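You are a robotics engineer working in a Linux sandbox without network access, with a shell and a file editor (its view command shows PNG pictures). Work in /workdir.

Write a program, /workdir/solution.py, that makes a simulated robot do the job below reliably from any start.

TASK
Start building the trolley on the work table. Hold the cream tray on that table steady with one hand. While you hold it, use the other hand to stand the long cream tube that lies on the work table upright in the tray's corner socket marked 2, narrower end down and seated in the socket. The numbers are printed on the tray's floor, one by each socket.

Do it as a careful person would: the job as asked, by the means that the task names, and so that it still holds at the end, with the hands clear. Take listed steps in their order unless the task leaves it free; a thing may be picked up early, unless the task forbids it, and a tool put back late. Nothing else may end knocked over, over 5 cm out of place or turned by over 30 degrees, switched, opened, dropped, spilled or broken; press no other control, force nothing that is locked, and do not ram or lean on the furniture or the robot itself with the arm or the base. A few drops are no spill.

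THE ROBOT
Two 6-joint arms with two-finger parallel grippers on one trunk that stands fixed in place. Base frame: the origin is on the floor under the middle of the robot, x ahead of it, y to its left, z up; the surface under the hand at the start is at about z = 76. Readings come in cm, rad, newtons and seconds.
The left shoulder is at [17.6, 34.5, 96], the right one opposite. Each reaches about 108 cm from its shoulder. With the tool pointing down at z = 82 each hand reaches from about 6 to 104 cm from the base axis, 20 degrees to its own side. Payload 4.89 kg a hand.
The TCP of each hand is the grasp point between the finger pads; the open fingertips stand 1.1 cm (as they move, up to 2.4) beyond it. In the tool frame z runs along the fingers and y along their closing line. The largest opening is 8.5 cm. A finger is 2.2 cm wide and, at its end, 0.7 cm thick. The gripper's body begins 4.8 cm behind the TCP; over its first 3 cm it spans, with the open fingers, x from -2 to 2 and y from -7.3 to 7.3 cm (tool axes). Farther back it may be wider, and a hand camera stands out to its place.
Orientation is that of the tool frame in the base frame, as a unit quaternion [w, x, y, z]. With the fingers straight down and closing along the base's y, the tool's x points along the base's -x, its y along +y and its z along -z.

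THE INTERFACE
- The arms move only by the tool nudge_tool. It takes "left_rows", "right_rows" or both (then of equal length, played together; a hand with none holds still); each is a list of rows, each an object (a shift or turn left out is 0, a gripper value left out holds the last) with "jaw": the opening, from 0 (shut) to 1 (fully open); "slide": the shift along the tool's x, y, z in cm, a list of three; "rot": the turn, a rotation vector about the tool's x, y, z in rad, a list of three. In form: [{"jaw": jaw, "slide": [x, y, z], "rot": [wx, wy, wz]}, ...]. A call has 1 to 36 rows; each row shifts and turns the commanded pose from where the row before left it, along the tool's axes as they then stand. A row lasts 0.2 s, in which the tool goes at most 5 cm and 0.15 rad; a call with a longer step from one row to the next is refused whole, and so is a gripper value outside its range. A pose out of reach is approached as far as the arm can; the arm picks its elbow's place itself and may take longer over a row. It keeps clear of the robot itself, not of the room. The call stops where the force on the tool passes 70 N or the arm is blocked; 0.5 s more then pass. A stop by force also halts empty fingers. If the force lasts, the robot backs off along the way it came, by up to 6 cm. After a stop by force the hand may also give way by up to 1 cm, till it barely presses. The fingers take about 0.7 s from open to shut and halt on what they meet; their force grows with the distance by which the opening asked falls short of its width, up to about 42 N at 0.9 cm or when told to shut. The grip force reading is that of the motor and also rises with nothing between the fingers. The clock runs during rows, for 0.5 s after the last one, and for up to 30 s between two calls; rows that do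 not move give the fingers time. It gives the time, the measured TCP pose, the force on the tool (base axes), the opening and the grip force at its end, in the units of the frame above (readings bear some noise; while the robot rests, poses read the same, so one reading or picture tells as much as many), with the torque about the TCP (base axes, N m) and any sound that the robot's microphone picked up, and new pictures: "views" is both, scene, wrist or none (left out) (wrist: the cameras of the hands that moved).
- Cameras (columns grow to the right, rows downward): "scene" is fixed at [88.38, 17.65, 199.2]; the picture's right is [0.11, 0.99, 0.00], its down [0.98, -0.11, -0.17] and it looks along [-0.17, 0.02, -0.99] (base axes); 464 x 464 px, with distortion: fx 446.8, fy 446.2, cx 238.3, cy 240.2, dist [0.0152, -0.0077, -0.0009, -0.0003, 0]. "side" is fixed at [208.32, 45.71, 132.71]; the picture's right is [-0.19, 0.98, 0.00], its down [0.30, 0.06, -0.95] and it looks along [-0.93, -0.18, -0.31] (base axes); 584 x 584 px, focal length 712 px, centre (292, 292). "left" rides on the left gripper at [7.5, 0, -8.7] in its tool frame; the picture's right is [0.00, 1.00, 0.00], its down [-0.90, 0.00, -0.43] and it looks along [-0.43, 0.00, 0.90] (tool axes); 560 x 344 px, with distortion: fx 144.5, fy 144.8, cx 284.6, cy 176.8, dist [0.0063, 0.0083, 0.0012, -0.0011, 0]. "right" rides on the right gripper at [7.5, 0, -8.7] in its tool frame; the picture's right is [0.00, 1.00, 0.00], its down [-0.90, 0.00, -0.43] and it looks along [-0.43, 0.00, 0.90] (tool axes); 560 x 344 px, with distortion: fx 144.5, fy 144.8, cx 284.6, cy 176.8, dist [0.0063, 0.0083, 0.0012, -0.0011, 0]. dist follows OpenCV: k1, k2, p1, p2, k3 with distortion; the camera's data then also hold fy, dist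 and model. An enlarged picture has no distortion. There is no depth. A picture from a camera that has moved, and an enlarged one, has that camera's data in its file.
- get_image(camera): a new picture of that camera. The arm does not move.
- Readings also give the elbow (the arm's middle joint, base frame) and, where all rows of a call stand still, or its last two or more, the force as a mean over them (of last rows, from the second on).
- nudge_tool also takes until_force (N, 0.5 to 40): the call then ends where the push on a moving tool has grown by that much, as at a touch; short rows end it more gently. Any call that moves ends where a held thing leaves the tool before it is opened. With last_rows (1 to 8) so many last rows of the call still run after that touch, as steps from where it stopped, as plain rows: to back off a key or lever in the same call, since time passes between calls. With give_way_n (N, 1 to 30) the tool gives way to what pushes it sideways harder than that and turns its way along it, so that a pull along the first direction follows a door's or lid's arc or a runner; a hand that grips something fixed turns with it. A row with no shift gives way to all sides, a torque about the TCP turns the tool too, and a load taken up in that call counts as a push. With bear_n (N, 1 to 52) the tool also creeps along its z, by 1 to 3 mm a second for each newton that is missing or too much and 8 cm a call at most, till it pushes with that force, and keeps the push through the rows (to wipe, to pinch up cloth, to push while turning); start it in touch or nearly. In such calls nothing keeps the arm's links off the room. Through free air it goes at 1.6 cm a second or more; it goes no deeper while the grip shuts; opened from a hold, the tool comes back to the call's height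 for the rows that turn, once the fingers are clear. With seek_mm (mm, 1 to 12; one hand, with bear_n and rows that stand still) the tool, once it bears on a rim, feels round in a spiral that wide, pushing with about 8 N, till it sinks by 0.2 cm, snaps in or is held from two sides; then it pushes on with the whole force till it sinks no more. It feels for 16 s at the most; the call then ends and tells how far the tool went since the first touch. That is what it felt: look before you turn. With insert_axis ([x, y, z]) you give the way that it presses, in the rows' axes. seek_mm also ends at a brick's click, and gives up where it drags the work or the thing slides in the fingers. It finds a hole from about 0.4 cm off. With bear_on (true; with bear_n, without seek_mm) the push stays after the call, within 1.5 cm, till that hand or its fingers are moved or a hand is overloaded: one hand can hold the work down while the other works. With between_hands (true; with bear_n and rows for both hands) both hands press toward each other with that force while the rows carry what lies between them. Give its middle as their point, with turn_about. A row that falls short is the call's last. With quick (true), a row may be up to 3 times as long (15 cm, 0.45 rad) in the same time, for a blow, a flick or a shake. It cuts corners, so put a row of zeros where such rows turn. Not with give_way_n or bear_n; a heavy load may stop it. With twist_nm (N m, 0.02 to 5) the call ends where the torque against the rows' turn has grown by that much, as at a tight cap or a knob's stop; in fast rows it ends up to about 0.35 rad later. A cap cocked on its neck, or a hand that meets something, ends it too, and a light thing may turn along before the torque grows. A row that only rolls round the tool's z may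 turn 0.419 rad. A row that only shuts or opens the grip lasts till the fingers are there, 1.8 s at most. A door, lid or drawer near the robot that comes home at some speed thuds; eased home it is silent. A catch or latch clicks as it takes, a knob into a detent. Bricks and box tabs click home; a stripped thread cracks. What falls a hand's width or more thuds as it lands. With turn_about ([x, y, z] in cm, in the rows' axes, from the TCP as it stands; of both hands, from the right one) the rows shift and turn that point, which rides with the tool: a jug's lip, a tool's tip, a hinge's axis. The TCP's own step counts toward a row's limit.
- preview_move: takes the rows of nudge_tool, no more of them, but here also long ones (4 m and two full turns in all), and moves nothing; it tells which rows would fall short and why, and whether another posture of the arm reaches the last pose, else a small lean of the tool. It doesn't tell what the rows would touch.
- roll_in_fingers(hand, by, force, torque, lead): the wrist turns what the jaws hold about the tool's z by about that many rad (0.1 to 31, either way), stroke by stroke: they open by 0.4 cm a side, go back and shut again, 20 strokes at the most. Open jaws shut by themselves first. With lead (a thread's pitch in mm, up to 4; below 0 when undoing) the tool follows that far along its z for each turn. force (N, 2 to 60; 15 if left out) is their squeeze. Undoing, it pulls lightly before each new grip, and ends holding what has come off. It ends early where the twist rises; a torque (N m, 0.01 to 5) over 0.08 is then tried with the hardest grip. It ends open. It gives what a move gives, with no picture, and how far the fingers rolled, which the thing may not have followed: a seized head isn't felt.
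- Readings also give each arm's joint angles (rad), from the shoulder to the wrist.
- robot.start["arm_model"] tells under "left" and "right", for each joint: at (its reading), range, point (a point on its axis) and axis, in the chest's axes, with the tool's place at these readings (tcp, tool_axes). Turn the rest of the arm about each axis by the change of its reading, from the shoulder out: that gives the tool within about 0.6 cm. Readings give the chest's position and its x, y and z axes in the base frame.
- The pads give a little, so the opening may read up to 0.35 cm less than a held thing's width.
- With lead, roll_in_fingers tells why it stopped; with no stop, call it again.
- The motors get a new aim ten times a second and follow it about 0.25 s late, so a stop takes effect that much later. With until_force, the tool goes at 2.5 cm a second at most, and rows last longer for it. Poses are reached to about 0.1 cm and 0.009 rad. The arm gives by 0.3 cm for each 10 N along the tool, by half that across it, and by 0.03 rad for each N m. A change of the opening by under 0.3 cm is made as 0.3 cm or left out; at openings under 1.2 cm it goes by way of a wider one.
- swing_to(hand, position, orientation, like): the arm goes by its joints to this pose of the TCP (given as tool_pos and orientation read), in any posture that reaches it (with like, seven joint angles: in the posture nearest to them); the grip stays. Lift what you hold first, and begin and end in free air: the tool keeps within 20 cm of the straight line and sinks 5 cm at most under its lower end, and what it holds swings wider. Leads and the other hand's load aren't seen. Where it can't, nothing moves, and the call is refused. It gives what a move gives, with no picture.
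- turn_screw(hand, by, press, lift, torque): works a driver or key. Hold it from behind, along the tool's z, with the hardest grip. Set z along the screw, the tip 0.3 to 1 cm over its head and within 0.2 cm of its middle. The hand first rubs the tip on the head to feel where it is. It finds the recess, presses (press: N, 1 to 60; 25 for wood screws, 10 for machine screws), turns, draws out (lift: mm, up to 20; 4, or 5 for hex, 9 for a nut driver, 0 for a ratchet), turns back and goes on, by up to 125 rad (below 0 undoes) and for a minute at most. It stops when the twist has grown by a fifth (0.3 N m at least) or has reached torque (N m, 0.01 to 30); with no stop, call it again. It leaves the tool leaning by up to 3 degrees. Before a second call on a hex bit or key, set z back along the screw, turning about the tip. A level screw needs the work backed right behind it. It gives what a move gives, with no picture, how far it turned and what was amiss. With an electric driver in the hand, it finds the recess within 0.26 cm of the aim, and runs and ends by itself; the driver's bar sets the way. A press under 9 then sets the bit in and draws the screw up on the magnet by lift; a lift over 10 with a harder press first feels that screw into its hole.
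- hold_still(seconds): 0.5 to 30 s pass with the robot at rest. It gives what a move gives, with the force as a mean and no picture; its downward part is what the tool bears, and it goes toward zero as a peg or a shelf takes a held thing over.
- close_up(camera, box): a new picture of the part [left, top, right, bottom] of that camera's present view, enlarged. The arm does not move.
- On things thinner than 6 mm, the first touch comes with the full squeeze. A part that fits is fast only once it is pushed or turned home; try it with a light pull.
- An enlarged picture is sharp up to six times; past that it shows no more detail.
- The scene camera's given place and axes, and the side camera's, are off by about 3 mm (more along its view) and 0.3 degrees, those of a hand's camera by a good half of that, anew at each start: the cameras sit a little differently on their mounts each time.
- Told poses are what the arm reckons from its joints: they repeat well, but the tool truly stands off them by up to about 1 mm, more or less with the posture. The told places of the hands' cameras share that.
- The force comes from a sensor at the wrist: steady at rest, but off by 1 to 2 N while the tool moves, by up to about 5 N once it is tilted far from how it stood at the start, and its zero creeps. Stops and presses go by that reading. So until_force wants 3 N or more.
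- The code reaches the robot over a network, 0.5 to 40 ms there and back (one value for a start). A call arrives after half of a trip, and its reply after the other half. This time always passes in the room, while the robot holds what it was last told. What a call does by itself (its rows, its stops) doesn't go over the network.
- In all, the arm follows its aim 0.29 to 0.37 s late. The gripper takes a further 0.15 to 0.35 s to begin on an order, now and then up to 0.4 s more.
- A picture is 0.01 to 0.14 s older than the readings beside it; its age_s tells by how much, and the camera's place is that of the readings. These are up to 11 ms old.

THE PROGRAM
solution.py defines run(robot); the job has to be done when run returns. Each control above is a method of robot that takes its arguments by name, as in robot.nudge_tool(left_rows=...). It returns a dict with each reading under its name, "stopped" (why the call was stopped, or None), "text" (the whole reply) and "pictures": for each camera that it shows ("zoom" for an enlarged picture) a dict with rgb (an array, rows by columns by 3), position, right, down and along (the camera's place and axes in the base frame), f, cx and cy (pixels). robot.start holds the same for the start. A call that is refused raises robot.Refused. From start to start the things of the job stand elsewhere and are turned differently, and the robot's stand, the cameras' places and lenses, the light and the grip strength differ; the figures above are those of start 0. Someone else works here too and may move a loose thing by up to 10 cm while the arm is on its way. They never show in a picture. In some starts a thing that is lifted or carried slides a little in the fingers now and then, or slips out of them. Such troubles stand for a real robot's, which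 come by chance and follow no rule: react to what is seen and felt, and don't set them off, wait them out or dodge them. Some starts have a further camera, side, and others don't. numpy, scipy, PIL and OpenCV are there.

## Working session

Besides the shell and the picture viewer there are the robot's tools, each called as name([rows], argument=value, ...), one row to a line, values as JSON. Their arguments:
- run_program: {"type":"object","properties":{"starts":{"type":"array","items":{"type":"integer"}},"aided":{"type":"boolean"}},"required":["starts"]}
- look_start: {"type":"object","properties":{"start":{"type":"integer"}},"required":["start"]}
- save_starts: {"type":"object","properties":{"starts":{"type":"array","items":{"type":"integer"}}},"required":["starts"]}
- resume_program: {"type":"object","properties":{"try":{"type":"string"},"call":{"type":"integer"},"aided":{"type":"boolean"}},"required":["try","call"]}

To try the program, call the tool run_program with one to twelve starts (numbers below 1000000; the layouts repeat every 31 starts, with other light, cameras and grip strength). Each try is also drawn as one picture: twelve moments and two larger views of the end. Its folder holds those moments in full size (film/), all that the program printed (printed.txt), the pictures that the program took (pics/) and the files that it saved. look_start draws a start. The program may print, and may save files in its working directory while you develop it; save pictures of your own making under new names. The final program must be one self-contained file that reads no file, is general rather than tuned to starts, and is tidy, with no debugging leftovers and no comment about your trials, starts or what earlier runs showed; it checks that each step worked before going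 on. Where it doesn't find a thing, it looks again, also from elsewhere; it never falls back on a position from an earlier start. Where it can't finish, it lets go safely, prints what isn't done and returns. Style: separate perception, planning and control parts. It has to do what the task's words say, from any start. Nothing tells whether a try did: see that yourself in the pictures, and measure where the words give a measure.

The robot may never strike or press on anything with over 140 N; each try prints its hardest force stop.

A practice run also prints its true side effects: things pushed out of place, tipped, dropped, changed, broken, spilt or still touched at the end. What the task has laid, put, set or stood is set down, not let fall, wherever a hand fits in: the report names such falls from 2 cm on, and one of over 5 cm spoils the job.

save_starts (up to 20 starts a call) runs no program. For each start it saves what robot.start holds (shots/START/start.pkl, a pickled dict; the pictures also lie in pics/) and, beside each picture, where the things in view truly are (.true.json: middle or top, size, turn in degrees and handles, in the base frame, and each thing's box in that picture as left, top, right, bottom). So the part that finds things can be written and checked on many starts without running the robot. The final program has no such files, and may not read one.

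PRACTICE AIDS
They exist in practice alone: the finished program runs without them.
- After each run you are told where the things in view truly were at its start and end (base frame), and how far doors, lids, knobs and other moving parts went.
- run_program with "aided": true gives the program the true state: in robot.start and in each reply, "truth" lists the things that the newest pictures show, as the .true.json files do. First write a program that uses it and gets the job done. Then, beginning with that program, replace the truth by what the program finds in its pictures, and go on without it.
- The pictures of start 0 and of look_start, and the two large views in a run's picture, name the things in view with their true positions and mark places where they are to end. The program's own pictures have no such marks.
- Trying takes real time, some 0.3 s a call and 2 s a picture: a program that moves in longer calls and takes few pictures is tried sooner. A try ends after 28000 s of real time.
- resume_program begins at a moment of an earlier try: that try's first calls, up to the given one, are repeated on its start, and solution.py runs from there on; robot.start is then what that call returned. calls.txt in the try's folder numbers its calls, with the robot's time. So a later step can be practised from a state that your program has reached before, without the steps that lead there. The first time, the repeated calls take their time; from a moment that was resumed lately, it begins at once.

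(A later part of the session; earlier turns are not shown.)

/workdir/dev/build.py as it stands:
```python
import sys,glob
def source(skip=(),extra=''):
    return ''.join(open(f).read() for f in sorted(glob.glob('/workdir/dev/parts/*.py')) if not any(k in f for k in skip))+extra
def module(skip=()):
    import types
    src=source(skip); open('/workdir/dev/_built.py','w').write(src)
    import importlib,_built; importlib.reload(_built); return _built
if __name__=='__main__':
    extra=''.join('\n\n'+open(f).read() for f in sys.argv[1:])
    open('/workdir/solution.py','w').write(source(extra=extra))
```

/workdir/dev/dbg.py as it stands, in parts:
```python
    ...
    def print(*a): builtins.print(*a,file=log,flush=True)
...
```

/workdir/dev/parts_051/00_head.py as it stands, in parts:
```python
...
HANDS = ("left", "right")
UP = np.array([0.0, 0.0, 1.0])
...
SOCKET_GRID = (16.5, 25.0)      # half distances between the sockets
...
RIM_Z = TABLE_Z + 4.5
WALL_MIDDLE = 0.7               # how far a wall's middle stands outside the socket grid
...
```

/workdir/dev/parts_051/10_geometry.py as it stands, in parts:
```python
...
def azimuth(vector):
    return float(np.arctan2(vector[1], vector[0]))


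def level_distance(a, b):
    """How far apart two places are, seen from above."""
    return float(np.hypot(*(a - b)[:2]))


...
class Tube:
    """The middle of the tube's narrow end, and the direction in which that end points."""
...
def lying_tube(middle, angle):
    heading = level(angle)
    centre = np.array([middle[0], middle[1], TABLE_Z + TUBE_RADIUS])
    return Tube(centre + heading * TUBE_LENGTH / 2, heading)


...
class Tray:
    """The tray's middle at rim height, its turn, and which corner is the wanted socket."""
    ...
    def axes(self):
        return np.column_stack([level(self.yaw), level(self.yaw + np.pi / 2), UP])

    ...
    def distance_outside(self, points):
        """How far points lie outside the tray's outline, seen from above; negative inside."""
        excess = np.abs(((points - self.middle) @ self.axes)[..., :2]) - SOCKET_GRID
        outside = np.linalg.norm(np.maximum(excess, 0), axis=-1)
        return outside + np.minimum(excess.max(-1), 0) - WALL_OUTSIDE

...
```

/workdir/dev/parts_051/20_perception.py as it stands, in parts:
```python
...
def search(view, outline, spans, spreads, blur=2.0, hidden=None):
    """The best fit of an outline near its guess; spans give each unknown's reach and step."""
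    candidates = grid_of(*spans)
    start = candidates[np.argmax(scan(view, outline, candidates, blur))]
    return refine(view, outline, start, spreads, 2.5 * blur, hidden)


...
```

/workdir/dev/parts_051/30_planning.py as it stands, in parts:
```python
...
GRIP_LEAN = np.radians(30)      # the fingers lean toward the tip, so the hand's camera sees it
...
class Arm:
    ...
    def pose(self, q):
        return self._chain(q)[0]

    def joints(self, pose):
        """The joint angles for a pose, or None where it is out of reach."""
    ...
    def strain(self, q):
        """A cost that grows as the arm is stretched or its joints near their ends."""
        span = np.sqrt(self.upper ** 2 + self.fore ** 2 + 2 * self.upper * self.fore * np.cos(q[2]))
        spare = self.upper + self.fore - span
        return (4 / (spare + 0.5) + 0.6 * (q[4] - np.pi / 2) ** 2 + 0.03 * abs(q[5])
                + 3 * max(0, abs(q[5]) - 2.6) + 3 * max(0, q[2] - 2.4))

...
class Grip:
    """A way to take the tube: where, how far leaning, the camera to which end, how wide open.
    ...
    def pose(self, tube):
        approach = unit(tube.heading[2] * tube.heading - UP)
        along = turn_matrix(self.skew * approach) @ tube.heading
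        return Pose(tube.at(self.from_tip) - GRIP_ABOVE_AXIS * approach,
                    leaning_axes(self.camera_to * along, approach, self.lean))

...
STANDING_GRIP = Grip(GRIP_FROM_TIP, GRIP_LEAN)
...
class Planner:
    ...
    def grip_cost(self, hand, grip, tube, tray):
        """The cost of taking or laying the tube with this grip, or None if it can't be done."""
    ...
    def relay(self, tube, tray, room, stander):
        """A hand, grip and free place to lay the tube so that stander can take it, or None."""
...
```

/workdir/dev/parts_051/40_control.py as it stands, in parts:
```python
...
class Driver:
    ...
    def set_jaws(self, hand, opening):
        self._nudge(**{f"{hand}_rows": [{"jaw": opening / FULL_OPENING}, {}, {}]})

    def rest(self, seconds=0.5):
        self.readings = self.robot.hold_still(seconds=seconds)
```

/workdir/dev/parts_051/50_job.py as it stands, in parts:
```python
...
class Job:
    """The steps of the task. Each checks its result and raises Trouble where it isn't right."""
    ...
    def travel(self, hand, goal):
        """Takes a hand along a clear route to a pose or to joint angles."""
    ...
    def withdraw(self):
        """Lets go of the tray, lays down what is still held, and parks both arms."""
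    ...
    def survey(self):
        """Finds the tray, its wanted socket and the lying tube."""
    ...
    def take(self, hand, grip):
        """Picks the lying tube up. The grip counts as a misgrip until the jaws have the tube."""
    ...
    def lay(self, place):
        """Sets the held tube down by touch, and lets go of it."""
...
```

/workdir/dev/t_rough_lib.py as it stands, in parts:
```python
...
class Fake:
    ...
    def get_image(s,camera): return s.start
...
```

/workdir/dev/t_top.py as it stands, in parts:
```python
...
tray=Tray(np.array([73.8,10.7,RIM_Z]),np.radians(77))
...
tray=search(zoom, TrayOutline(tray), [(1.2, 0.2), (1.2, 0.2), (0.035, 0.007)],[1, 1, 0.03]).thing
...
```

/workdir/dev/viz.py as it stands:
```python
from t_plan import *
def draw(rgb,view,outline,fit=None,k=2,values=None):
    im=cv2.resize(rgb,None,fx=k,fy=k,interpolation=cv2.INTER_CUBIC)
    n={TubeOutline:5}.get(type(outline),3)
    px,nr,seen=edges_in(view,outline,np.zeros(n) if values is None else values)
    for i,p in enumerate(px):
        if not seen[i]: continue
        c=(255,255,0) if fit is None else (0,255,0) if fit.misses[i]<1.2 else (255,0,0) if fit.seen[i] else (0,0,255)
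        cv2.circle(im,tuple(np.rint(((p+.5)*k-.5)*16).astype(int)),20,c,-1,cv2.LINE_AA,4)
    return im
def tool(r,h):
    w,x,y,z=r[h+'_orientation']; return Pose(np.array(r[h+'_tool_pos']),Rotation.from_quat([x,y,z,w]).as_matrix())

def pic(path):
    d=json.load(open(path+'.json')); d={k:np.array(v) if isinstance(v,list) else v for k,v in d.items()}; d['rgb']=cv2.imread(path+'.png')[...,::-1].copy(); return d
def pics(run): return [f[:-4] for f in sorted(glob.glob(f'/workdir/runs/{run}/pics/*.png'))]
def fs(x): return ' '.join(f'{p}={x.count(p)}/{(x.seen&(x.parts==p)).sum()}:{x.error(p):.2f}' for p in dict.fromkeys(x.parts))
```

View /workdir/dev/v_wall.png

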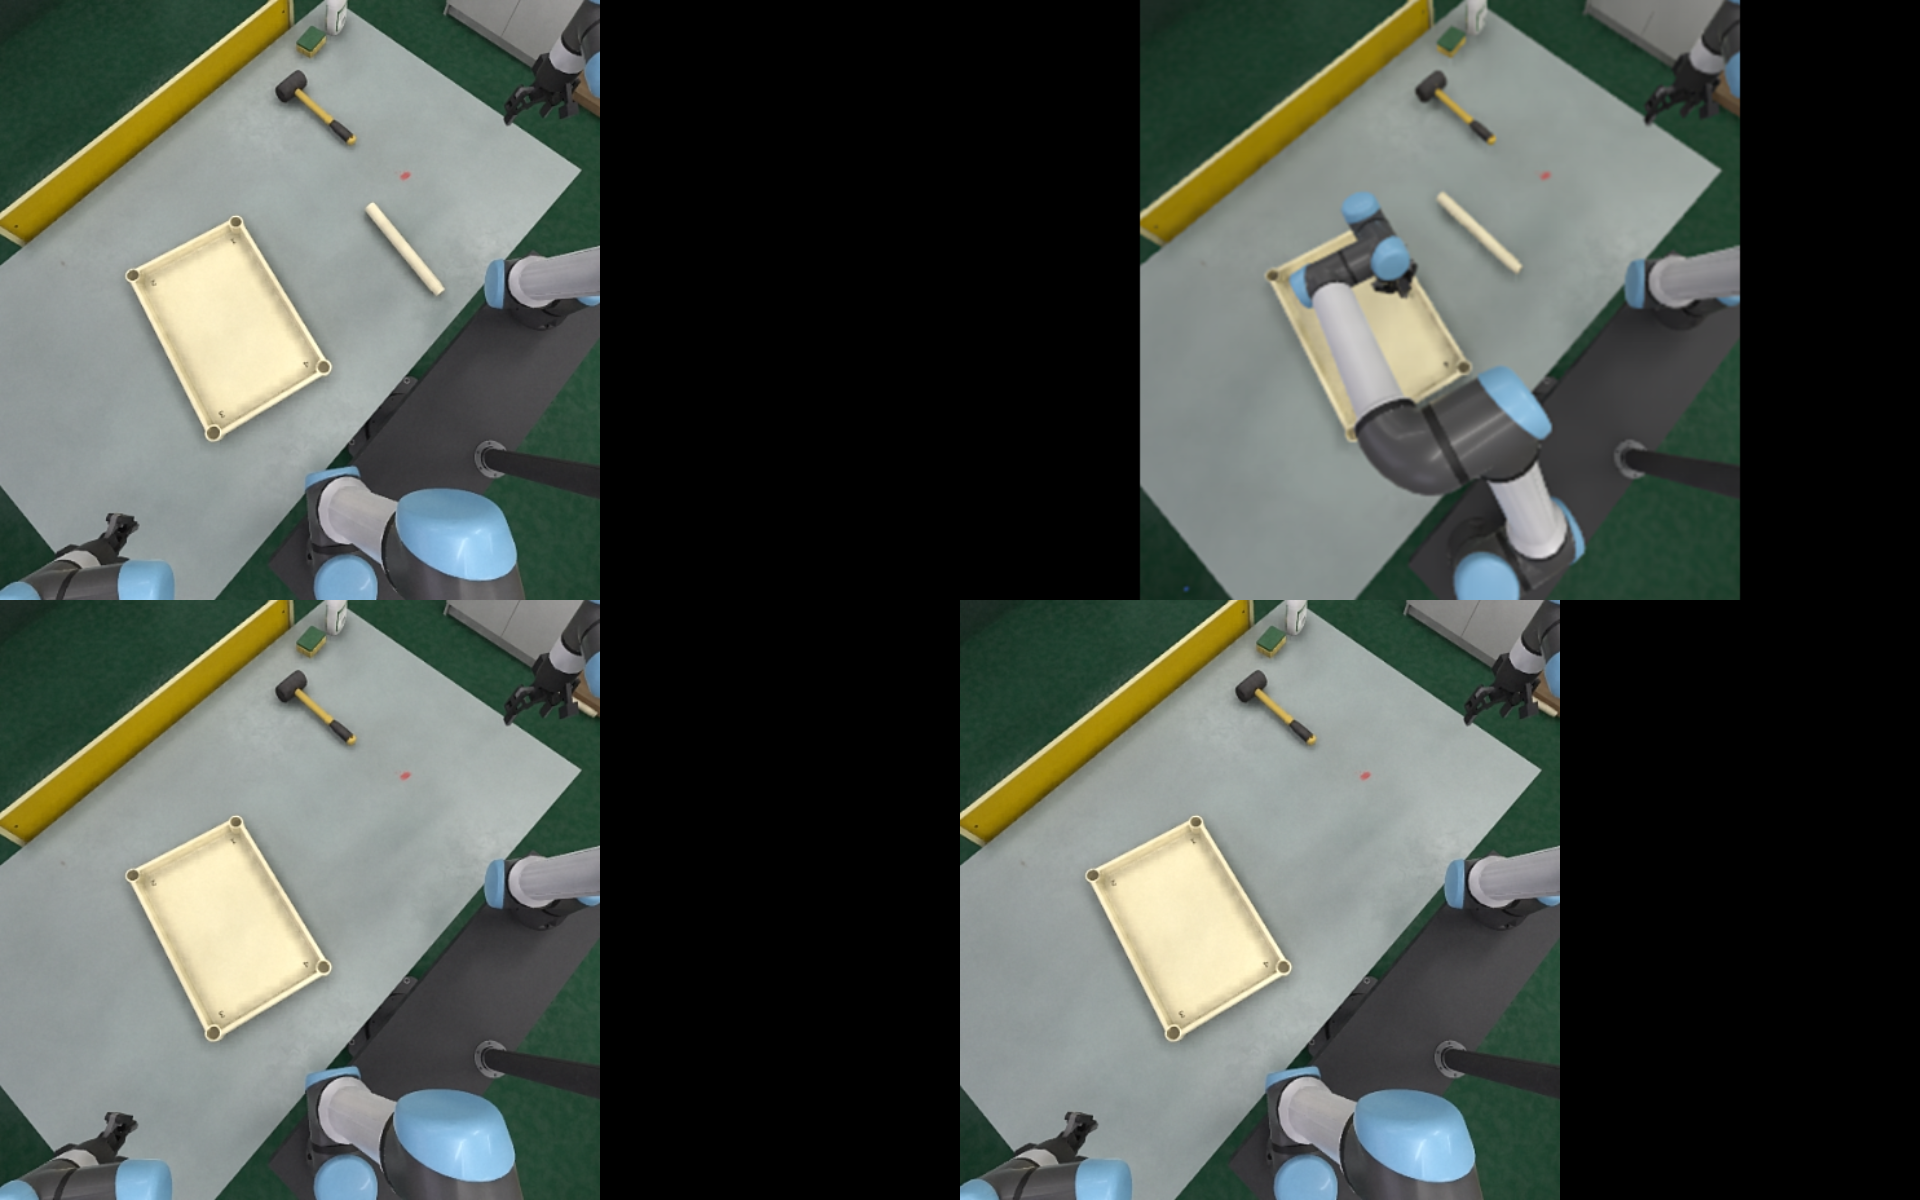

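```bash
cd /workdir/dev; cat > t_slips.py <<'E'
from viz import *
import re,sys
rows=[]
for f in sorted(glob.glob('/workdir/runs/0[2-5]*/log.txt')):
    run=f.split('/')[3]
    if int(run[:3])<21 or 37<int(run[:3])<46: continue
    ev=None; last=None; top=''; before=None; nn=0
    for l in open(f):
        if l.startswith(('stand ','take ','lay ')): top=l.split()[0]; nn=0
        m=re.search(r'\| t=(\S+) (\w+) n=(\d+) \[(.*?)\].*?w=(\S+)',l)
        if m:
            if 3<float(m[5])<4 or 'stopped' in l: nn+=1
            last=(m[2],int(m[3]),np.array(m[4].split(','),float),l,nn)
        m=re.match(r'\s+find_tray -> Tray\(\[\s*(\S+)\s+(\S+)\s*\],([-\d.]+)',l)
        if m: tray=Tray(np.array([float(m[1]),float(m[2]),RIM_Z]),np.radians(float(m[3])))
        if l.startswith(('Trouble','Trying')) and 'held thing' in l:
            r=re.search(r'row (\d+)',l)
            ev=(top,'lift' if 'was stopped' in l else 'carry',int(r[1]),last)
        m=re.match(r'\s+find_tube -> \(Tube\(\[(.*?)\],\[(.*?)\]',l)
        if m:
            tube=Tube(*(np.array(x.split(),float) for x in m.groups()))
            if ev:
                p=ev[3][2]; d=abs(np.cross(p-tube.middle,tube.heading)[2])
                rows.append((run,ev[0],ev[1],ev[2],ev[3][1],ev[3][4],tray.distance_outside(p),tray.distance_outside(before.middle),tray.distance_outside(tube.middle),d,tube.middle)); ev=None
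            before=tube
    if ev: print('lost',run,ev[:3],ev[3][2],tray.distance_outside(ev[3][2]))
lift=[r[9] for r in rows if r[2]=='lift']; print('lift',len(lift),np.percentile(lift,[50,90,99,100]).round(1))
for r in sorted((r for r in rows if r[2]!='lift'),key=lambda r:r[6]): print(f'{r[0]:16s} {r[1]:5s} move{r[5]} row {r[3]:2d}/{r[4]:2d} hand {r[6]:6.1f} from {r[7]:6.1f} end {r[8]:6.1f} side {r[9]:5.1f}',r[10].round())
E
python t_slips.py
```

```text
lost 024_start28 ('stand', 'carry', 10) [74.78  5.72 91.32] 0.26423789187286695
lost 033_start217 ('lay', 'carry', 10) [71.85 14.33 88.16] 0.2956269372748226
lift 97 [ 0.4  1.6  5.5 14.2]
046_start241     stand move3 row 15/15 hand  -17.8 from   15.2 end  -10.7 side   6.3 [93. 29. 79.]
033_start221     stand move4 row  7/16 hand  -17.7 from  -17.0 end  -14.2 side   0.3 [89. 40. 79.]
030_start523970  stand move3 row  8/12 hand  -16.9 from   -7.2 end  -14.6 side   2.3 [77. 41. 79.]
046_start239     stand move10 row 29/34 hand  -16.4 from  -12.1 end   -9.0 side   5.9 [99. 48. 81.]
033_start221     stand move4 row 12/16 hand  -16.3 from    6.5 end  -17.0 side   0.3 [84. 40. 79.]
046_start239     lay   move1 row  4/ 6 hand  -15.8 from  -14.4 end  -17.5 side   0.9 [90. 40. 79.]
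030_start340519  stand move3 row 14/19 hand  -15.6 from   13.6 end  -16.8 side   3.9 [61. 17. 79.]
023_start145     stand move3 row 18/19 hand  -15.2 from   22.0 end  -17.5 side   2.6 [76. 11. 79.]
035_start27      stand move10 row 20/20 hand  -15.1 from   14.1 end  -13.7 side   0.0 [94. 30. 79.]
022_start124     stand move3 row 14/15 hand  -14.0 from   14.0 end  -15.8 side   5.0 [95. 30. 79.]
031_start107     stand move3 row 21/22 hand  -13.8 from   33.1 end   -4.0 side   9.8 [74. 31. 79.]
033_start216     stand move3 row 14/21 hand  -13.8 from   24.7 end   -8.4 side   5.9 [75. 11. 81.]
021_start115     stand move3 row 16/21 hand  -13.0 from   27.0 end   -8.6 side   5.4 [80. 18. 81.]
033_start217     stand move4 row  4/16 hand  -12.7 from    2.5 end  -17.5 side   0.4 [91. 31. 79.]
023_start145     stand move4 row  9/18 hand  -12.4 from  -18.0 end  -11.7 side   0.3 [81. 15. 79.]
046_start238     stand move4 row 10/16 hand  -12.0 from   12.2 end  -10.8 side   0.8 [87. 15. 81.]
031_start107     stand move4 row  7/16 hand  -12.0 from   -8.7 end   -9.4 side   2.1 [74. 25. 79.]
031_start111     stand move4 row  8/16 hand  -11.7 from   16.6 end  -11.9 side   0.0 [90. 31. 79.]
030_start523970  stand move3 row  5/ 6 hand  -11.4 from  -14.6 end  -13.0 side   1.6 [79. 44. 79.]
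036_start235     stand move4 row  8/16 hand  -11.1 from   29.0 end  -11.1 side   0.1 [80. 31. 79.]
035_start27      stand move4 row  7/16 hand  -11.1 from  -13.6 end   -8.7 side   0.8 [86. 48. 81.]
033_start217     stand move4 row  8/16 hand  -11.0 from   18.8 end  -17.0 side   0.5 [91. 31. 79.]
033_start215     stand move3 row 20/20 hand  -10.2 from   14.0 end  -10.7 side   0.3 [79. 13. 79.]
030_start523970  stand move4 row 10/16 hand  -10.0 from  -13.0 end  -16.3 side   8.4 [87. 41. 79.]
035_start13      stand move9 row 11/28 hand   -9.8 from   22.7 end   -8.9 side   3.1 [65. 32. 81.]
022_start132     stand move4 row 18/18 hand   -9.6 from   30.7 end  -12.4 side   0.3 [85. 50. 81.]
025_start153     stand move3 row 20/20 hand   -9.4 from   12.6 end   -8.8 side   1.0 [82. 15. 79.]
033_start215     stand move3 row  5/ 5 hand   -9.3 from   -7.7 end  -12.1 side   2.7 [81. 11. 79.]
033_start215     stand move4 row 14/16 hand   -9.0 from  -10.2 end   -7.7 side   1.5 [76. 16. 79.]
046_start248     stand move4 row 14/17 hand   -8.9 from   20.0 end  -14.4 side   2.7 [92. 25. 79.]
030_start523970  stand move3 row 19/27 hand   -8.2 from   30.6 end   -8.8 side   0.9 [75. 25. 81.]
025_start151     stand move3 row 18/22 hand   -7.3 from   17.2 end   -9.5 side   5.7 [82. 29. 81.]
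046_start239     stand move5 row  7/ 9 hand   -6.7 from   22.6 end  -14.4 side  14.6 [94. 37. 79.]
024_start20      stand move3 row 19/20 hand   -6.3 from   10.3 end   -9.3 side   2.3 [83. 14. 81.]
022_start124     lay   move1 row  8/16 hand   -5.1 from  -15.8 end   -7.7 side   2.6 [81. 22. 82.]
036_start225     stand move3 row 10/23 hand   -2.2 from   27.2 end    7.7 side   4.7 [71.  3. 78.]
033_start217     stand move3 row  7/15 hand    2.3 from   13.6 end    2.7 side   4.1 [70. 14. 78.]
029_start164     stand move3 row 14/14 hand    2.4 from   23.1 end   43.0 side  48.4 [ 92. -41.  78.]
022_start124     stand move3 row  6/16 hand    5.0 from   20.0 end    6.8 side   0.8 [76.  5. 78.]
022_start130     stand move3 row  5/15 hand    5.8 from   16.8 end    9.4 side   2.6 [71.  5. 78.]
033_start221     stand move3 row  9/18 hand    6.4 from   27.3 end    6.4 side   0.9 [73. 16. 78.]
030_start3107    stand move6 row 17/36 hand    6.8 from   34.7 end   -4.8 side  38.2 [108.  49.  79.]
030_start3107    stand move3 row 12/27 hand    8.7 from   23.6 end    2.2 side   6.6 [77. 30. 78.]
030_start3107    stand move3 row 11/28 hand    9.0 from   19.5 end    5.2 side   3.7 [72. 31. 78.]
031_start111     lay   move1 row 10/10 hand    9.3 from  -11.9 end   10.0 side   0.6 [79. 51. 78.]
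036_start231     stand move3 row  7/20 hand    9.3 from   24.4 end   12.1 side   2.6 [49. -7. 78.]
024_start20      lay   move1 row 10/13 hand   10.0 from   -9.3 end   57.3 side  48.7 [ 83. -56.  78.]
025_start151     stand move3 row  5/20 hand   10.3 from   17.0 end   12.2 side   0.0 [ 86. -13.  78.]
029_start164     stand move3 row 10/16 hand   12.9 from   30.5 end    7.3 side   5.4 [81.  3. 78.]
029_start166     stand move3 row  7/17 hand   15.3 from   27.0 end   14.5 side   0.8 [77. -3. 78.]
037_start229     stand move3 row  5/16 hand   15.7 from   27.9 end   20.9 side   1.2 [77. -6. 78.]
031_start111     lay   move1 row  9/ 9 hand   16.8 from   18.6 end   16.6 side   0.4 [ 75. -13.  78.]
029_start167     stand move3 row  4/16 hand   17.7 from   27.8 end   27.0 side   3.4 [ 75. -14.  78.]
029_start164     lay   move1 row  6/ 6 hand   18.4 from    7.2 end   23.1 side   4.8 [ 74. -12.  78.]
030_start3107    lay   move1 row  6/ 8 hand   18.6 from    8.2 end   19.5 side   1.1 [68. 15. 78.]
022_start124     lay   move1 row  6/ 6 hand   19.2 from   27.5 end   20.0 side   0.1 [67. -6. 78.]
046_start248     lay   move1 row  6/ 6 hand   19.2 from   27.6 end   20.0 side   0.4 [65. -5. 78.]
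036_start232     lay   move1 row  9/ 9 hand   20.5 from   30.1 end   20.4 side   0.5 [ 43. -26.  78.]
024_start20      stand move26 row 21/23 hand   23.2 from   57.4 end   25.1 side   0.6 [ 73. -21.  78.]
033_start219     lay   move1 row  6/36 hand   23.9 from   24.0 end   24.4 side   0.5 [ 79. -20.  78.]
022_start132     lay   move1 row  9/17 hand   25.4 from   25.4 end   25.7 side   0.1 [ 73. -14.  78.]
024_start12      lay   move1 row  6/ 6 hand   26.5 from   26.2 end   26.7 side   1.8 [ 79. -13.  78.]
031_start3107    stand move3 row  7/25 hand   26.7 from   34.8 end   21.7 side   2.7 [79.  4. 78.]
036_start236     lay   move1 row  5/10 hand   26.7 from   28.1 end   27.6 side   0.5 [ 78. -14.  78.]
033_start219     lay   move1 row 17/27 hand   27.0 from   24.4 end   27.5 side   0.8 [ 70. -21.  78.]
029_start164     stand move3 row 11/21 hand   30.7 from   53.6 end   25.6 side   6.3 [ 76. -15.  78.]
031_start3107    lay   move1 row  6/ 6 hand   32.5 from   21.7 end   37.8 side   5.5 [ 72. -11.  78.]
```

```bash
cd /workdir/dev; cat exp10.py | head -50; cat > exp11.py <<'E'
def run(robot):
    import builtins
    job=Job(robot); d=job.driver; P=job.planner
    rng=np.random.default_rng(int(abs(robot.start['pictures']['scene']['position'][0])*1000))
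    def true_tube():
        for t in robot.get_image(camera='scene')['truth']:
            if t['name']=='trolley post': return t
    out=open('drops.txt','w'); n=0
    for _ in range(22):
        if n>=9: break
        try:
            job.withdraw(); job.survey()
        except DeadEnd: break
        except Trouble: continue
        try:
            tray=job.tray
            th=rng.choice([90,90,80,60,30,10]); off=rng.uniform(0,1)*(17*np.sin(np.radians(th))+1)
            opts=[]
            for axis,sign in itertools.product((0,1),(1,-1)):
                nrm=sign*tray.axes[:,axis]; al=tray.axes[:,1-axis]
                if nrm[1]>-0.6: continue
                for s,flip,side in itertools.product((-6,0,6),(0,np.pi),(1,-1)):
                    mid=tray.middle+nrm*(SOCKET_GRID[axis]+WALL_MIDDLE+off)+al*s
                    t=lying_tube(mid,azimuth(al)+side*np.radians(th)+flip); t=Tube(t.tip+9*UP,t.heading)
                    for hand in HANDS:
                        for g in (STANDING_GRIP,Grip(22.,GRIP_LEAN,-1),Grip(17.,GRIP_LEAN,-1),Grip(17.,GRIP_LEAN,1)):
                            c=P.grip_cost(hand,g,job.tube,tray); q=P.arms[hand].joints(g.pose(t))
                            if c is not None and q is not None: opts.append((c+P.arms[hand].strain(q)+abs(s)/10+abs(abs(g.from_tip-17)-5)/5+rng.random()*.3,hand,g,t))
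            if not opts:
                r=P.relay(job.tube,tray,job.room,'right')
                if r: job.take(r[0],r[1]); job.lay(r[2])
                continue
            _,hand,g,t=min(opts,key=by_cost)
            job.take(hand,g); job.travel(hand,g.pose(t)); d.set_jaws(hand,6.0); job.carrier=None; d.rest(4); job.withdraw()
            tt=true_tube(); n+=1
            c=np.array(tt['centre']) if tt else np.zeros(3)
            builtins.print(f'DROP {th} off {off:.1f} moved {level_distance(c,t.middle):.1f} z {c[2]:.1f} outside {tray.distance_outside(c):.1f}',file=out,flush=True)
            if c[2]<70: break
        except Trouble as e: print('Trouble',e)
    with contextlib.suppress(Trouble): job.withdraw()
E
python build.py dbg.py exp11.py; sed -n 1,12p /workdir/shots/14963/pics/000_scene.true.json | cut -c1-600; grep -n "truth" exp*.py | head -5
```

```text
def _stage():
    st={'n':0}
    g=Job.enter
    def enter(self,socket,roles):
        if st['n']==0:
            st['n']=1
            rng=np.random.default_rng(int(abs(socket[0]*1000)))
            a=rng.choice([np.pi,np.pi,2.4,-2.4,1.57,0.]); r=rng.uniform(1.5,2.7)
            print(f'STAGE off {a:.1f} {r:.1f}')
            socket=socket+r*level(roles.facing+a)
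        return g(self,socket,roles)
    Job.enter=enter
_stage()
{"time_s": 0.0, "things": [{"name": "base tray", "centre": [73.8, 10.7, 78.3], "size": [37.2, 54.2, 4.5], "yaw": 77.0, "tilt": 0, "foot_top_z": [76.0, 80.5], "box": [98, 172, 288, 349]}, {"name": "trolley post", "centre": [50.2, -30.1, 77.7], "size": [3.5, 3.5, 34.0], "yaw": -124.0, "tilt": 90, "foot_top_z": [75.7, 79.7], "box": [298, 167, 346, 260]}, {"name": "base tray socket number 2", "top": [101.9, 21.0, 78.5], "size": [3.4, 3.4], "yaw": 77.0}]}
exp1.py:8:        t={x['name']:x for x in D.readings['truth']}
exp1.py:17:        shots.append((tag,cam,list(r['pictures'].values())[0],{k:v for k,v in D.readings.items() if k!='pictures'},r.get('truth')))
exp1.py:18:        print('   snap',tag,cam,[t for t in r.get('truth',[]) if t['name']!='base tray socket number 2'])
exp1.py:58:        D.readings=dict(D.readings,truth=shots[-1][4]); tube=things()[1]
exp11.py:6:        for t in robot.get_image(camera='scene')['truth']:
```

run_program(starts=[310,318], aided=true)

```text
start 310: the program ran to its end; ended at 444 s after 183 calls; force stops 0; side effects: none; picture: runs/054_start310/film.png
truly, at the start (base frame, cm): base tray middle [93.0, 37.2, 78.3], turned -6.0 degrees; trolley post middle [70.2, -15.1, 77.7], turned -124.0 degrees; base tray socket number 2 top [106.8, 10.6, 78.5], turned -6.0 degrees
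truly, at the end (base frame, cm): base tray middle [93.0, 37.2, 78.3], turned -6.0 degrees; trolley post middle [88.1, -6.7, 77.8], turned -16.0 degrees; base tray socket number 2 top [106.8, 10.6, 78.5], turned -6.0 degrees

start 318: the program ran to its end; ended at 286 s after 126 calls; force stops 0; side effects: none; picture: runs/054_start318/film.png
truly, at the start (base frame, cm): base tray middle [80.5, 39.8, 78.3], turned 122.0 degrees; trolley post middle [80.2, -15.1, 77.7], turned -124.0 degrees; base tray socket number 2 top [92.8, 67.1, 78.5], turned 122.0 degrees
truly, at the end (base frame, cm): base tray middle [80.5, 39.8, 78.3], turned 122.0 degrees; trolley post middle [128.1, -15.5, 77.8], turned -40.0 degrees; base tray socket number 2 top [92.8, 67.1, 78.5], turned 122.0 degrees
```

```bash
cd /workdir/runs; cat 054*/drops.txt; grep -h Trouble 054*/log.txt | cut -c1-120
```

```text
DROP 90 off 13.9 moved 0.8 z 80.1 outside 13.8
DROP 10 off 3.7 moved 37.6 z 77.8 outside 40.5
DROP 30 off 7.2 moved 12.3 z 77.8 outside 17.7
DROP 90 off 16.7 moved 0.3 z 79.9 outside 16.1
DROP 60 off 3.3 moved 41.4 z 77.8 outside 29.2
DROP 90 off 10.0 moved 0.9 z 80.5 outside 9.8
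DROP 90 off 14.7 moved 0.6 z 80.0 outside 14.4
DROP 80 off 6.6 moved 1.6 z 80.8 outside 7.3
DROP 80 off 16.9 moved 1.4 z 77.8 outside 17.4
DROP 30 off 5.4 moved 52.4 z 77.8 outside 54.4
Trouble the tube is no longer where it was seen
```

run_program(starts=[319,322,323,326,334,339,243,245,35562,259617], aided=true)

```text
start 319: the program ran to its end; ended at 713 s after 293 calls; force stops 0; side effects: none; picture: runs/055_start319/film.png
truly, at the start (base frame, cm): base tray middle [102.5, 20.8, 78.3], turned -113.0 degrees; trolley post middle [75.2, -20.1, 77.7], turned -124.0 degrees; base tray socket number 2 top [73.0, 15.5, 78.5], turned -113.0 degrees
truly, at the end (base frame, cm): base tray middle [102.5, 20.8, 78.3], turned -113.0 degrees; trolley post middle [125.3, -24.1, 77.8], turned 140.0 degrees; base tray socket number 2 top [73.0, 15.5, 78.5], turned -113.0 degrees

start 322: the program ran to its end; ended at 859 s after 350 calls; force stops 0; side effects: none; picture: runs/055_start322/film.png
truly, at the start (base frame, cm): base tray middle [75.8, 35.6, 78.3], turned -65.0 degrees; trolley post middle [75.2, -15.1, 77.7], turned -124.0 degrees; base tray socket number 2 top [59.9, 10.2, 78.5], turned -65.0 degrees
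truly, at the end (base frame, cm): base tray middle [75.8, 35.6, 78.3], turned -65.0 degrees; trolley post middle [96.0, 3.5, 77.8], turned 140.0 degrees; base tray socket number 2 top [59.9, 10.2, 78.5], turned -65.0 degrees

start 323: the program ran to its end; ended at 275 s after 120 calls; force stops 0; side effects: none; picture: runs/055_start323/film.png
truly, at the start (base frame, cm): base tray middle [74.5, 30.5, 78.3], turned -159.0 degrees; trolley post middle [70.2, -15.1, 77.7], turned -124.0 degrees; base tray socket number 2 top [50.3, 48.1, 78.5], turned -159.0 degrees
truly, at the end (base frame, cm): base tray middle [74.5, 30.5, 78.3], turned -159.0 degrees; trolley post middle [125.3, -16.7, 77.8], turned 164.0 degrees; base tray socket number 2 top [50.2, 48.1, 78.5], turned -159.0 degrees

start 326: the program ran to its end; ended at 1137 s after 478 calls; force stops 0; side effects: none; picture: runs/055_start326/film.png
truly, at the start (base frame, cm): base tray middle [72.5, 27.2, 78.3], turned 14.0 degrees; trolley post middle [50.2, -20.1, 77.7], turned -124.0 degrees; base tray socket number 2 top [94.7, 7.1, 78.5], turned 14.0 degrees
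truly, at the end (base frame, cm): base tray middle [72.5, 27.2, 78.3], turned 14.0 degrees; trolley post middle [119.6, -21.0, 77.7], turned 143.0 degrees; base tray socket number 2 top [94.7, 7.1, 78.5], turned 14.0 degrees

start 334: the program ran to its end; ended at 193 s after 89 calls; force stops 0; side effects: none; picture: runs/055_start334/film.png
truly, at the start (base frame, cm): base tray middle [84.3, 30.2, 78.3], turned 18.0 degrees; trolley post middle [75.2, -15.1, 77.7], turned -124.0 degrees; base tray socket number 2 top [107.8, 11.6, 78.5], turned 18.0 degrees
truly, at the end (base frame, cm): base tray middle [84.3, 30.2, 78.3], turned 18.0 degrees; trolley post middle [110.7, -15.4, 77.8], turned -14.0 degrees; base tray socket number 2 top [107.8, 11.6, 78.5], turned 18.0 degrees

start 339: the program ran to its end; ended at 346 s after 155 calls; force stops 0; side effects: none; picture: runs/055_start339/film.png
truly, at the start (base frame, cm): base tray middle [75.2, 5.1, 78.3], turned 89.0 degrees; trolley post middle [50.2, -30.1, 77.7], turned -124.0 degrees; base tray socket number 2 top [100.6, 21.0, 78.5], turned 89.0 degrees
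truly, at the end (base frame, cm): base tray middle [75.2, 5.1, 78.3], turned 89.0 degrees; trolley post middle [47.7, -78.3, 77.8], turned 66.0 degrees; base tray socket number 2 top [100.6, 21.0, 78.5], turned 89.0 degrees

start 243: the program ran to its end; ended at 103 s after 46 calls; force stops 0; side effects: post on the floor; picture: runs/055_start243/film.png
truly, at the start (base frame, cm): base tray middle [83.3, 32.8, 78.3], turned -77.0 degrees; trolley post middle [70.2, -10.1, 77.7], turned -124.0 degrees; base tray socket number 2 top [62.6, 11.1, 78.5], turned -77.0 degrees
truly, at the end (base frame, cm): base tray middle [83.3, 32.8, 78.3], turned -77.0 degrees; trolley post middle [6.9, -38.8, 1.8], turned -100.0 degrees; base tray socket number 2 top [62.6, 11.1, 78.5], turned -77.0 degrees

start 245: the program ran to its end; ended at 893 s after 372 calls; force stops 0; side effects: none; picture: runs/055_start245/film.png
truly, at the start (base frame, cm): base tray middle [90.1, 29.5, 78.3], turned -53.0 degrees; trolley post middle [75.2, -15.1, 77.7], turned -124.0 degrees; base tray socket number 2 top [79.9, 1.3, 78.5], turned -53.0 degrees
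truly, at the end (base frame, cm): base tray middle [90.1, 29.5, 78.3], turned -53.0 degrees; trolley post middle [71.9, -12.9, 77.8], turned -120.0 degrees; base tray socket number 2 top [79.9, 1.3, 78.5], turned -53.0 degrees

start 35562: the program ran to its end; ended at 71 s after 29 calls; force stops 0; side effects: post on the floor; picture: runs/055_start35562/film.png
truly, at the start (base frame, cm): base tray middle [75.4, 25.1, 78.3], turned -2.0 degrees; trolley post middle [60.2, -20.1, 77.7], turned -124.0 degrees; base tray socket number 2 top [91.2, -0.4, 78.5], turned -2.0 degrees
truly, at the end (base frame, cm): base tray middle [75.4, 25.1, 78.3], turned -2.0 degrees; trolley post middle [-6.9, -91.6, 1.8], turned 106.0 degrees; base tray socket number 2 top [91.2, -0.4, 78.5], turned -2.0 degrees

start 259617: the program ran to its end; ended at 175 s after 73 calls; force stops 0; side effects: none; picture: runs/055_start259617/film.png
truly, at the start (base frame, cm): base tray middle [84.4, 26.1, 78.3], turned 3.0 degrees; trolley post middle [75.2, -20.1, 77.7], turned -124.0 degrees; base tray socket number 2 top [102.0, 1.9, 78.5], turned 3.0 degrees
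truly, at the end (base frame, cm): base tray middle [84.4, 26.1, 78.3], turned 3.0 degrees; trolley post middle [116.0, -23.1, 77.7], turned 146.0 degrees; base tray socket number 2 top [102.0, 1.9, 78.5], turned 3.0 degrees
```

```bash
cd /workdir/runs; cat 05[45]*/drops.txt | sort -k2,2n -k4,4n
```

```text
DROP 10 off 0.2 moved 122.7 z 1.8 outside 111.8
DROP 10 off 0.6 moved 37.0 z 77.7 outside 33.7
DROP 10 off 2.8 moved 53.5 z 77.8 outside 55.3
DROP 10 off 3.5 moved 45.7 z 77.8 outside 48.3
DROP 10 off 3.6 moved 28.4 z 77.8 outside 30.8
DROP 10 off 3.7 moved 37.6 z 77.8 outside 40.5
DROP 30 off 0.2 moved 24.4 z 78.8 outside -13.0
DROP 30 off 3.4 moved 68.4 z 77.8 outside 65.7
DROP 30 off 3.5 moved 48.2 z 77.8 outside 49.0
DROP 30 off 3.8 moved 55.4 z 77.8 outside 56.4
DROP 30 off 4.8 moved 36.8 z 77.8 outside 38.6
DROP 30 off 5.4 moved 52.4 z 77.8 outside 54.4
DROP 30 off 6.3 moved 28.5 z 77.8 outside 31.9
DROP 30 off 7.2 moved 12.3 z 77.8 outside 17.7
DROP 30 off 9.4 moved 11.9 z 77.8 outside 19.3
DROP 60 off 0.4 moved 45.5 z 77.8 outside 32.6
DROP 60 off 2.2 moved 45.8 z 77.7 outside 36.2
DROP 60 off 3.2 moved 36.1 z 77.7 outside 27.0
DROP 60 off 3.3 moved 41.4 z 77.8 outside 29.2
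DROP 60 off 4.3 moved 96.1 z 1.8 outside 73.6
DROP 60 off 12.7 moved 39.1 z 77.8 outside 38.2
DROP 60 off 13.4 moved 14.0 z 77.8 outside 20.7
DROP 60 off 15.0 moved 20.2 z 77.8 outside 25.3
DROP 80 off 1.2 moved 3.8 z 81.4 outside 4.1
DROP 80 off 2.3 moved 46.0 z 77.8 outside 18.7
DROP 80 off 3.9 moved 0.9 z 81.3 outside 3.9
DROP 80 off 5.2 moved 48.7 z 77.8 outside 28.0
DROP 80 off 6.6 moved 1.6 z 80.8 outside 7.3
DROP 80 off 9.8 moved 1.5 z 80.5 outside 10.4
DROP 80 off 10.1 moved 13.5 z 80.2 outside 13.0
DROP 80 off 15.5 moved 1.0 z 79.9 outside 15.4
DROP 80 off 16.9 moved 1.4 z 77.8 outside 17.4
DROP 90 off 0.1 moved 6.9 z 81.0 outside 5.3
DROP 90 off 0.7 moved 4.0 z 81.3 outside 3.5
DROP 90 off 4.5 moved 0.2 z 81.3 outside 3.8
DROP 90 off 5.9 moved 6.1 z 80.9 outside 6.4
DROP 90 off 8.8 moved 1.4 z 80.5 outside 9.3
DROP 90 off 9.7 moved 0.8 z 80.6 outside 9.2
DROP 90 off 10.0 moved 0.4 z 80.6 outside 9.4
DROP 90 off 10.0 moved 0.9 z 80.5 outside 9.8
DROP 90 off 10.3 moved 3.2 z 80.5 outside 10.7
DROP 90 off 11.1 moved 1.5 z 80.3 outside 11.2
DROP 90 off 11.8 moved 1.2 z 80.3 outside 12.2
DROP 90 off 13.9 moved 0.8 z 80.1 outside 13.8
DROP 90 off 14.7 moved 0.6 z 80.0 outside 14.4
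DROP 90 off 16.7 moved 0.3 z 79.9 outside 16.1
```

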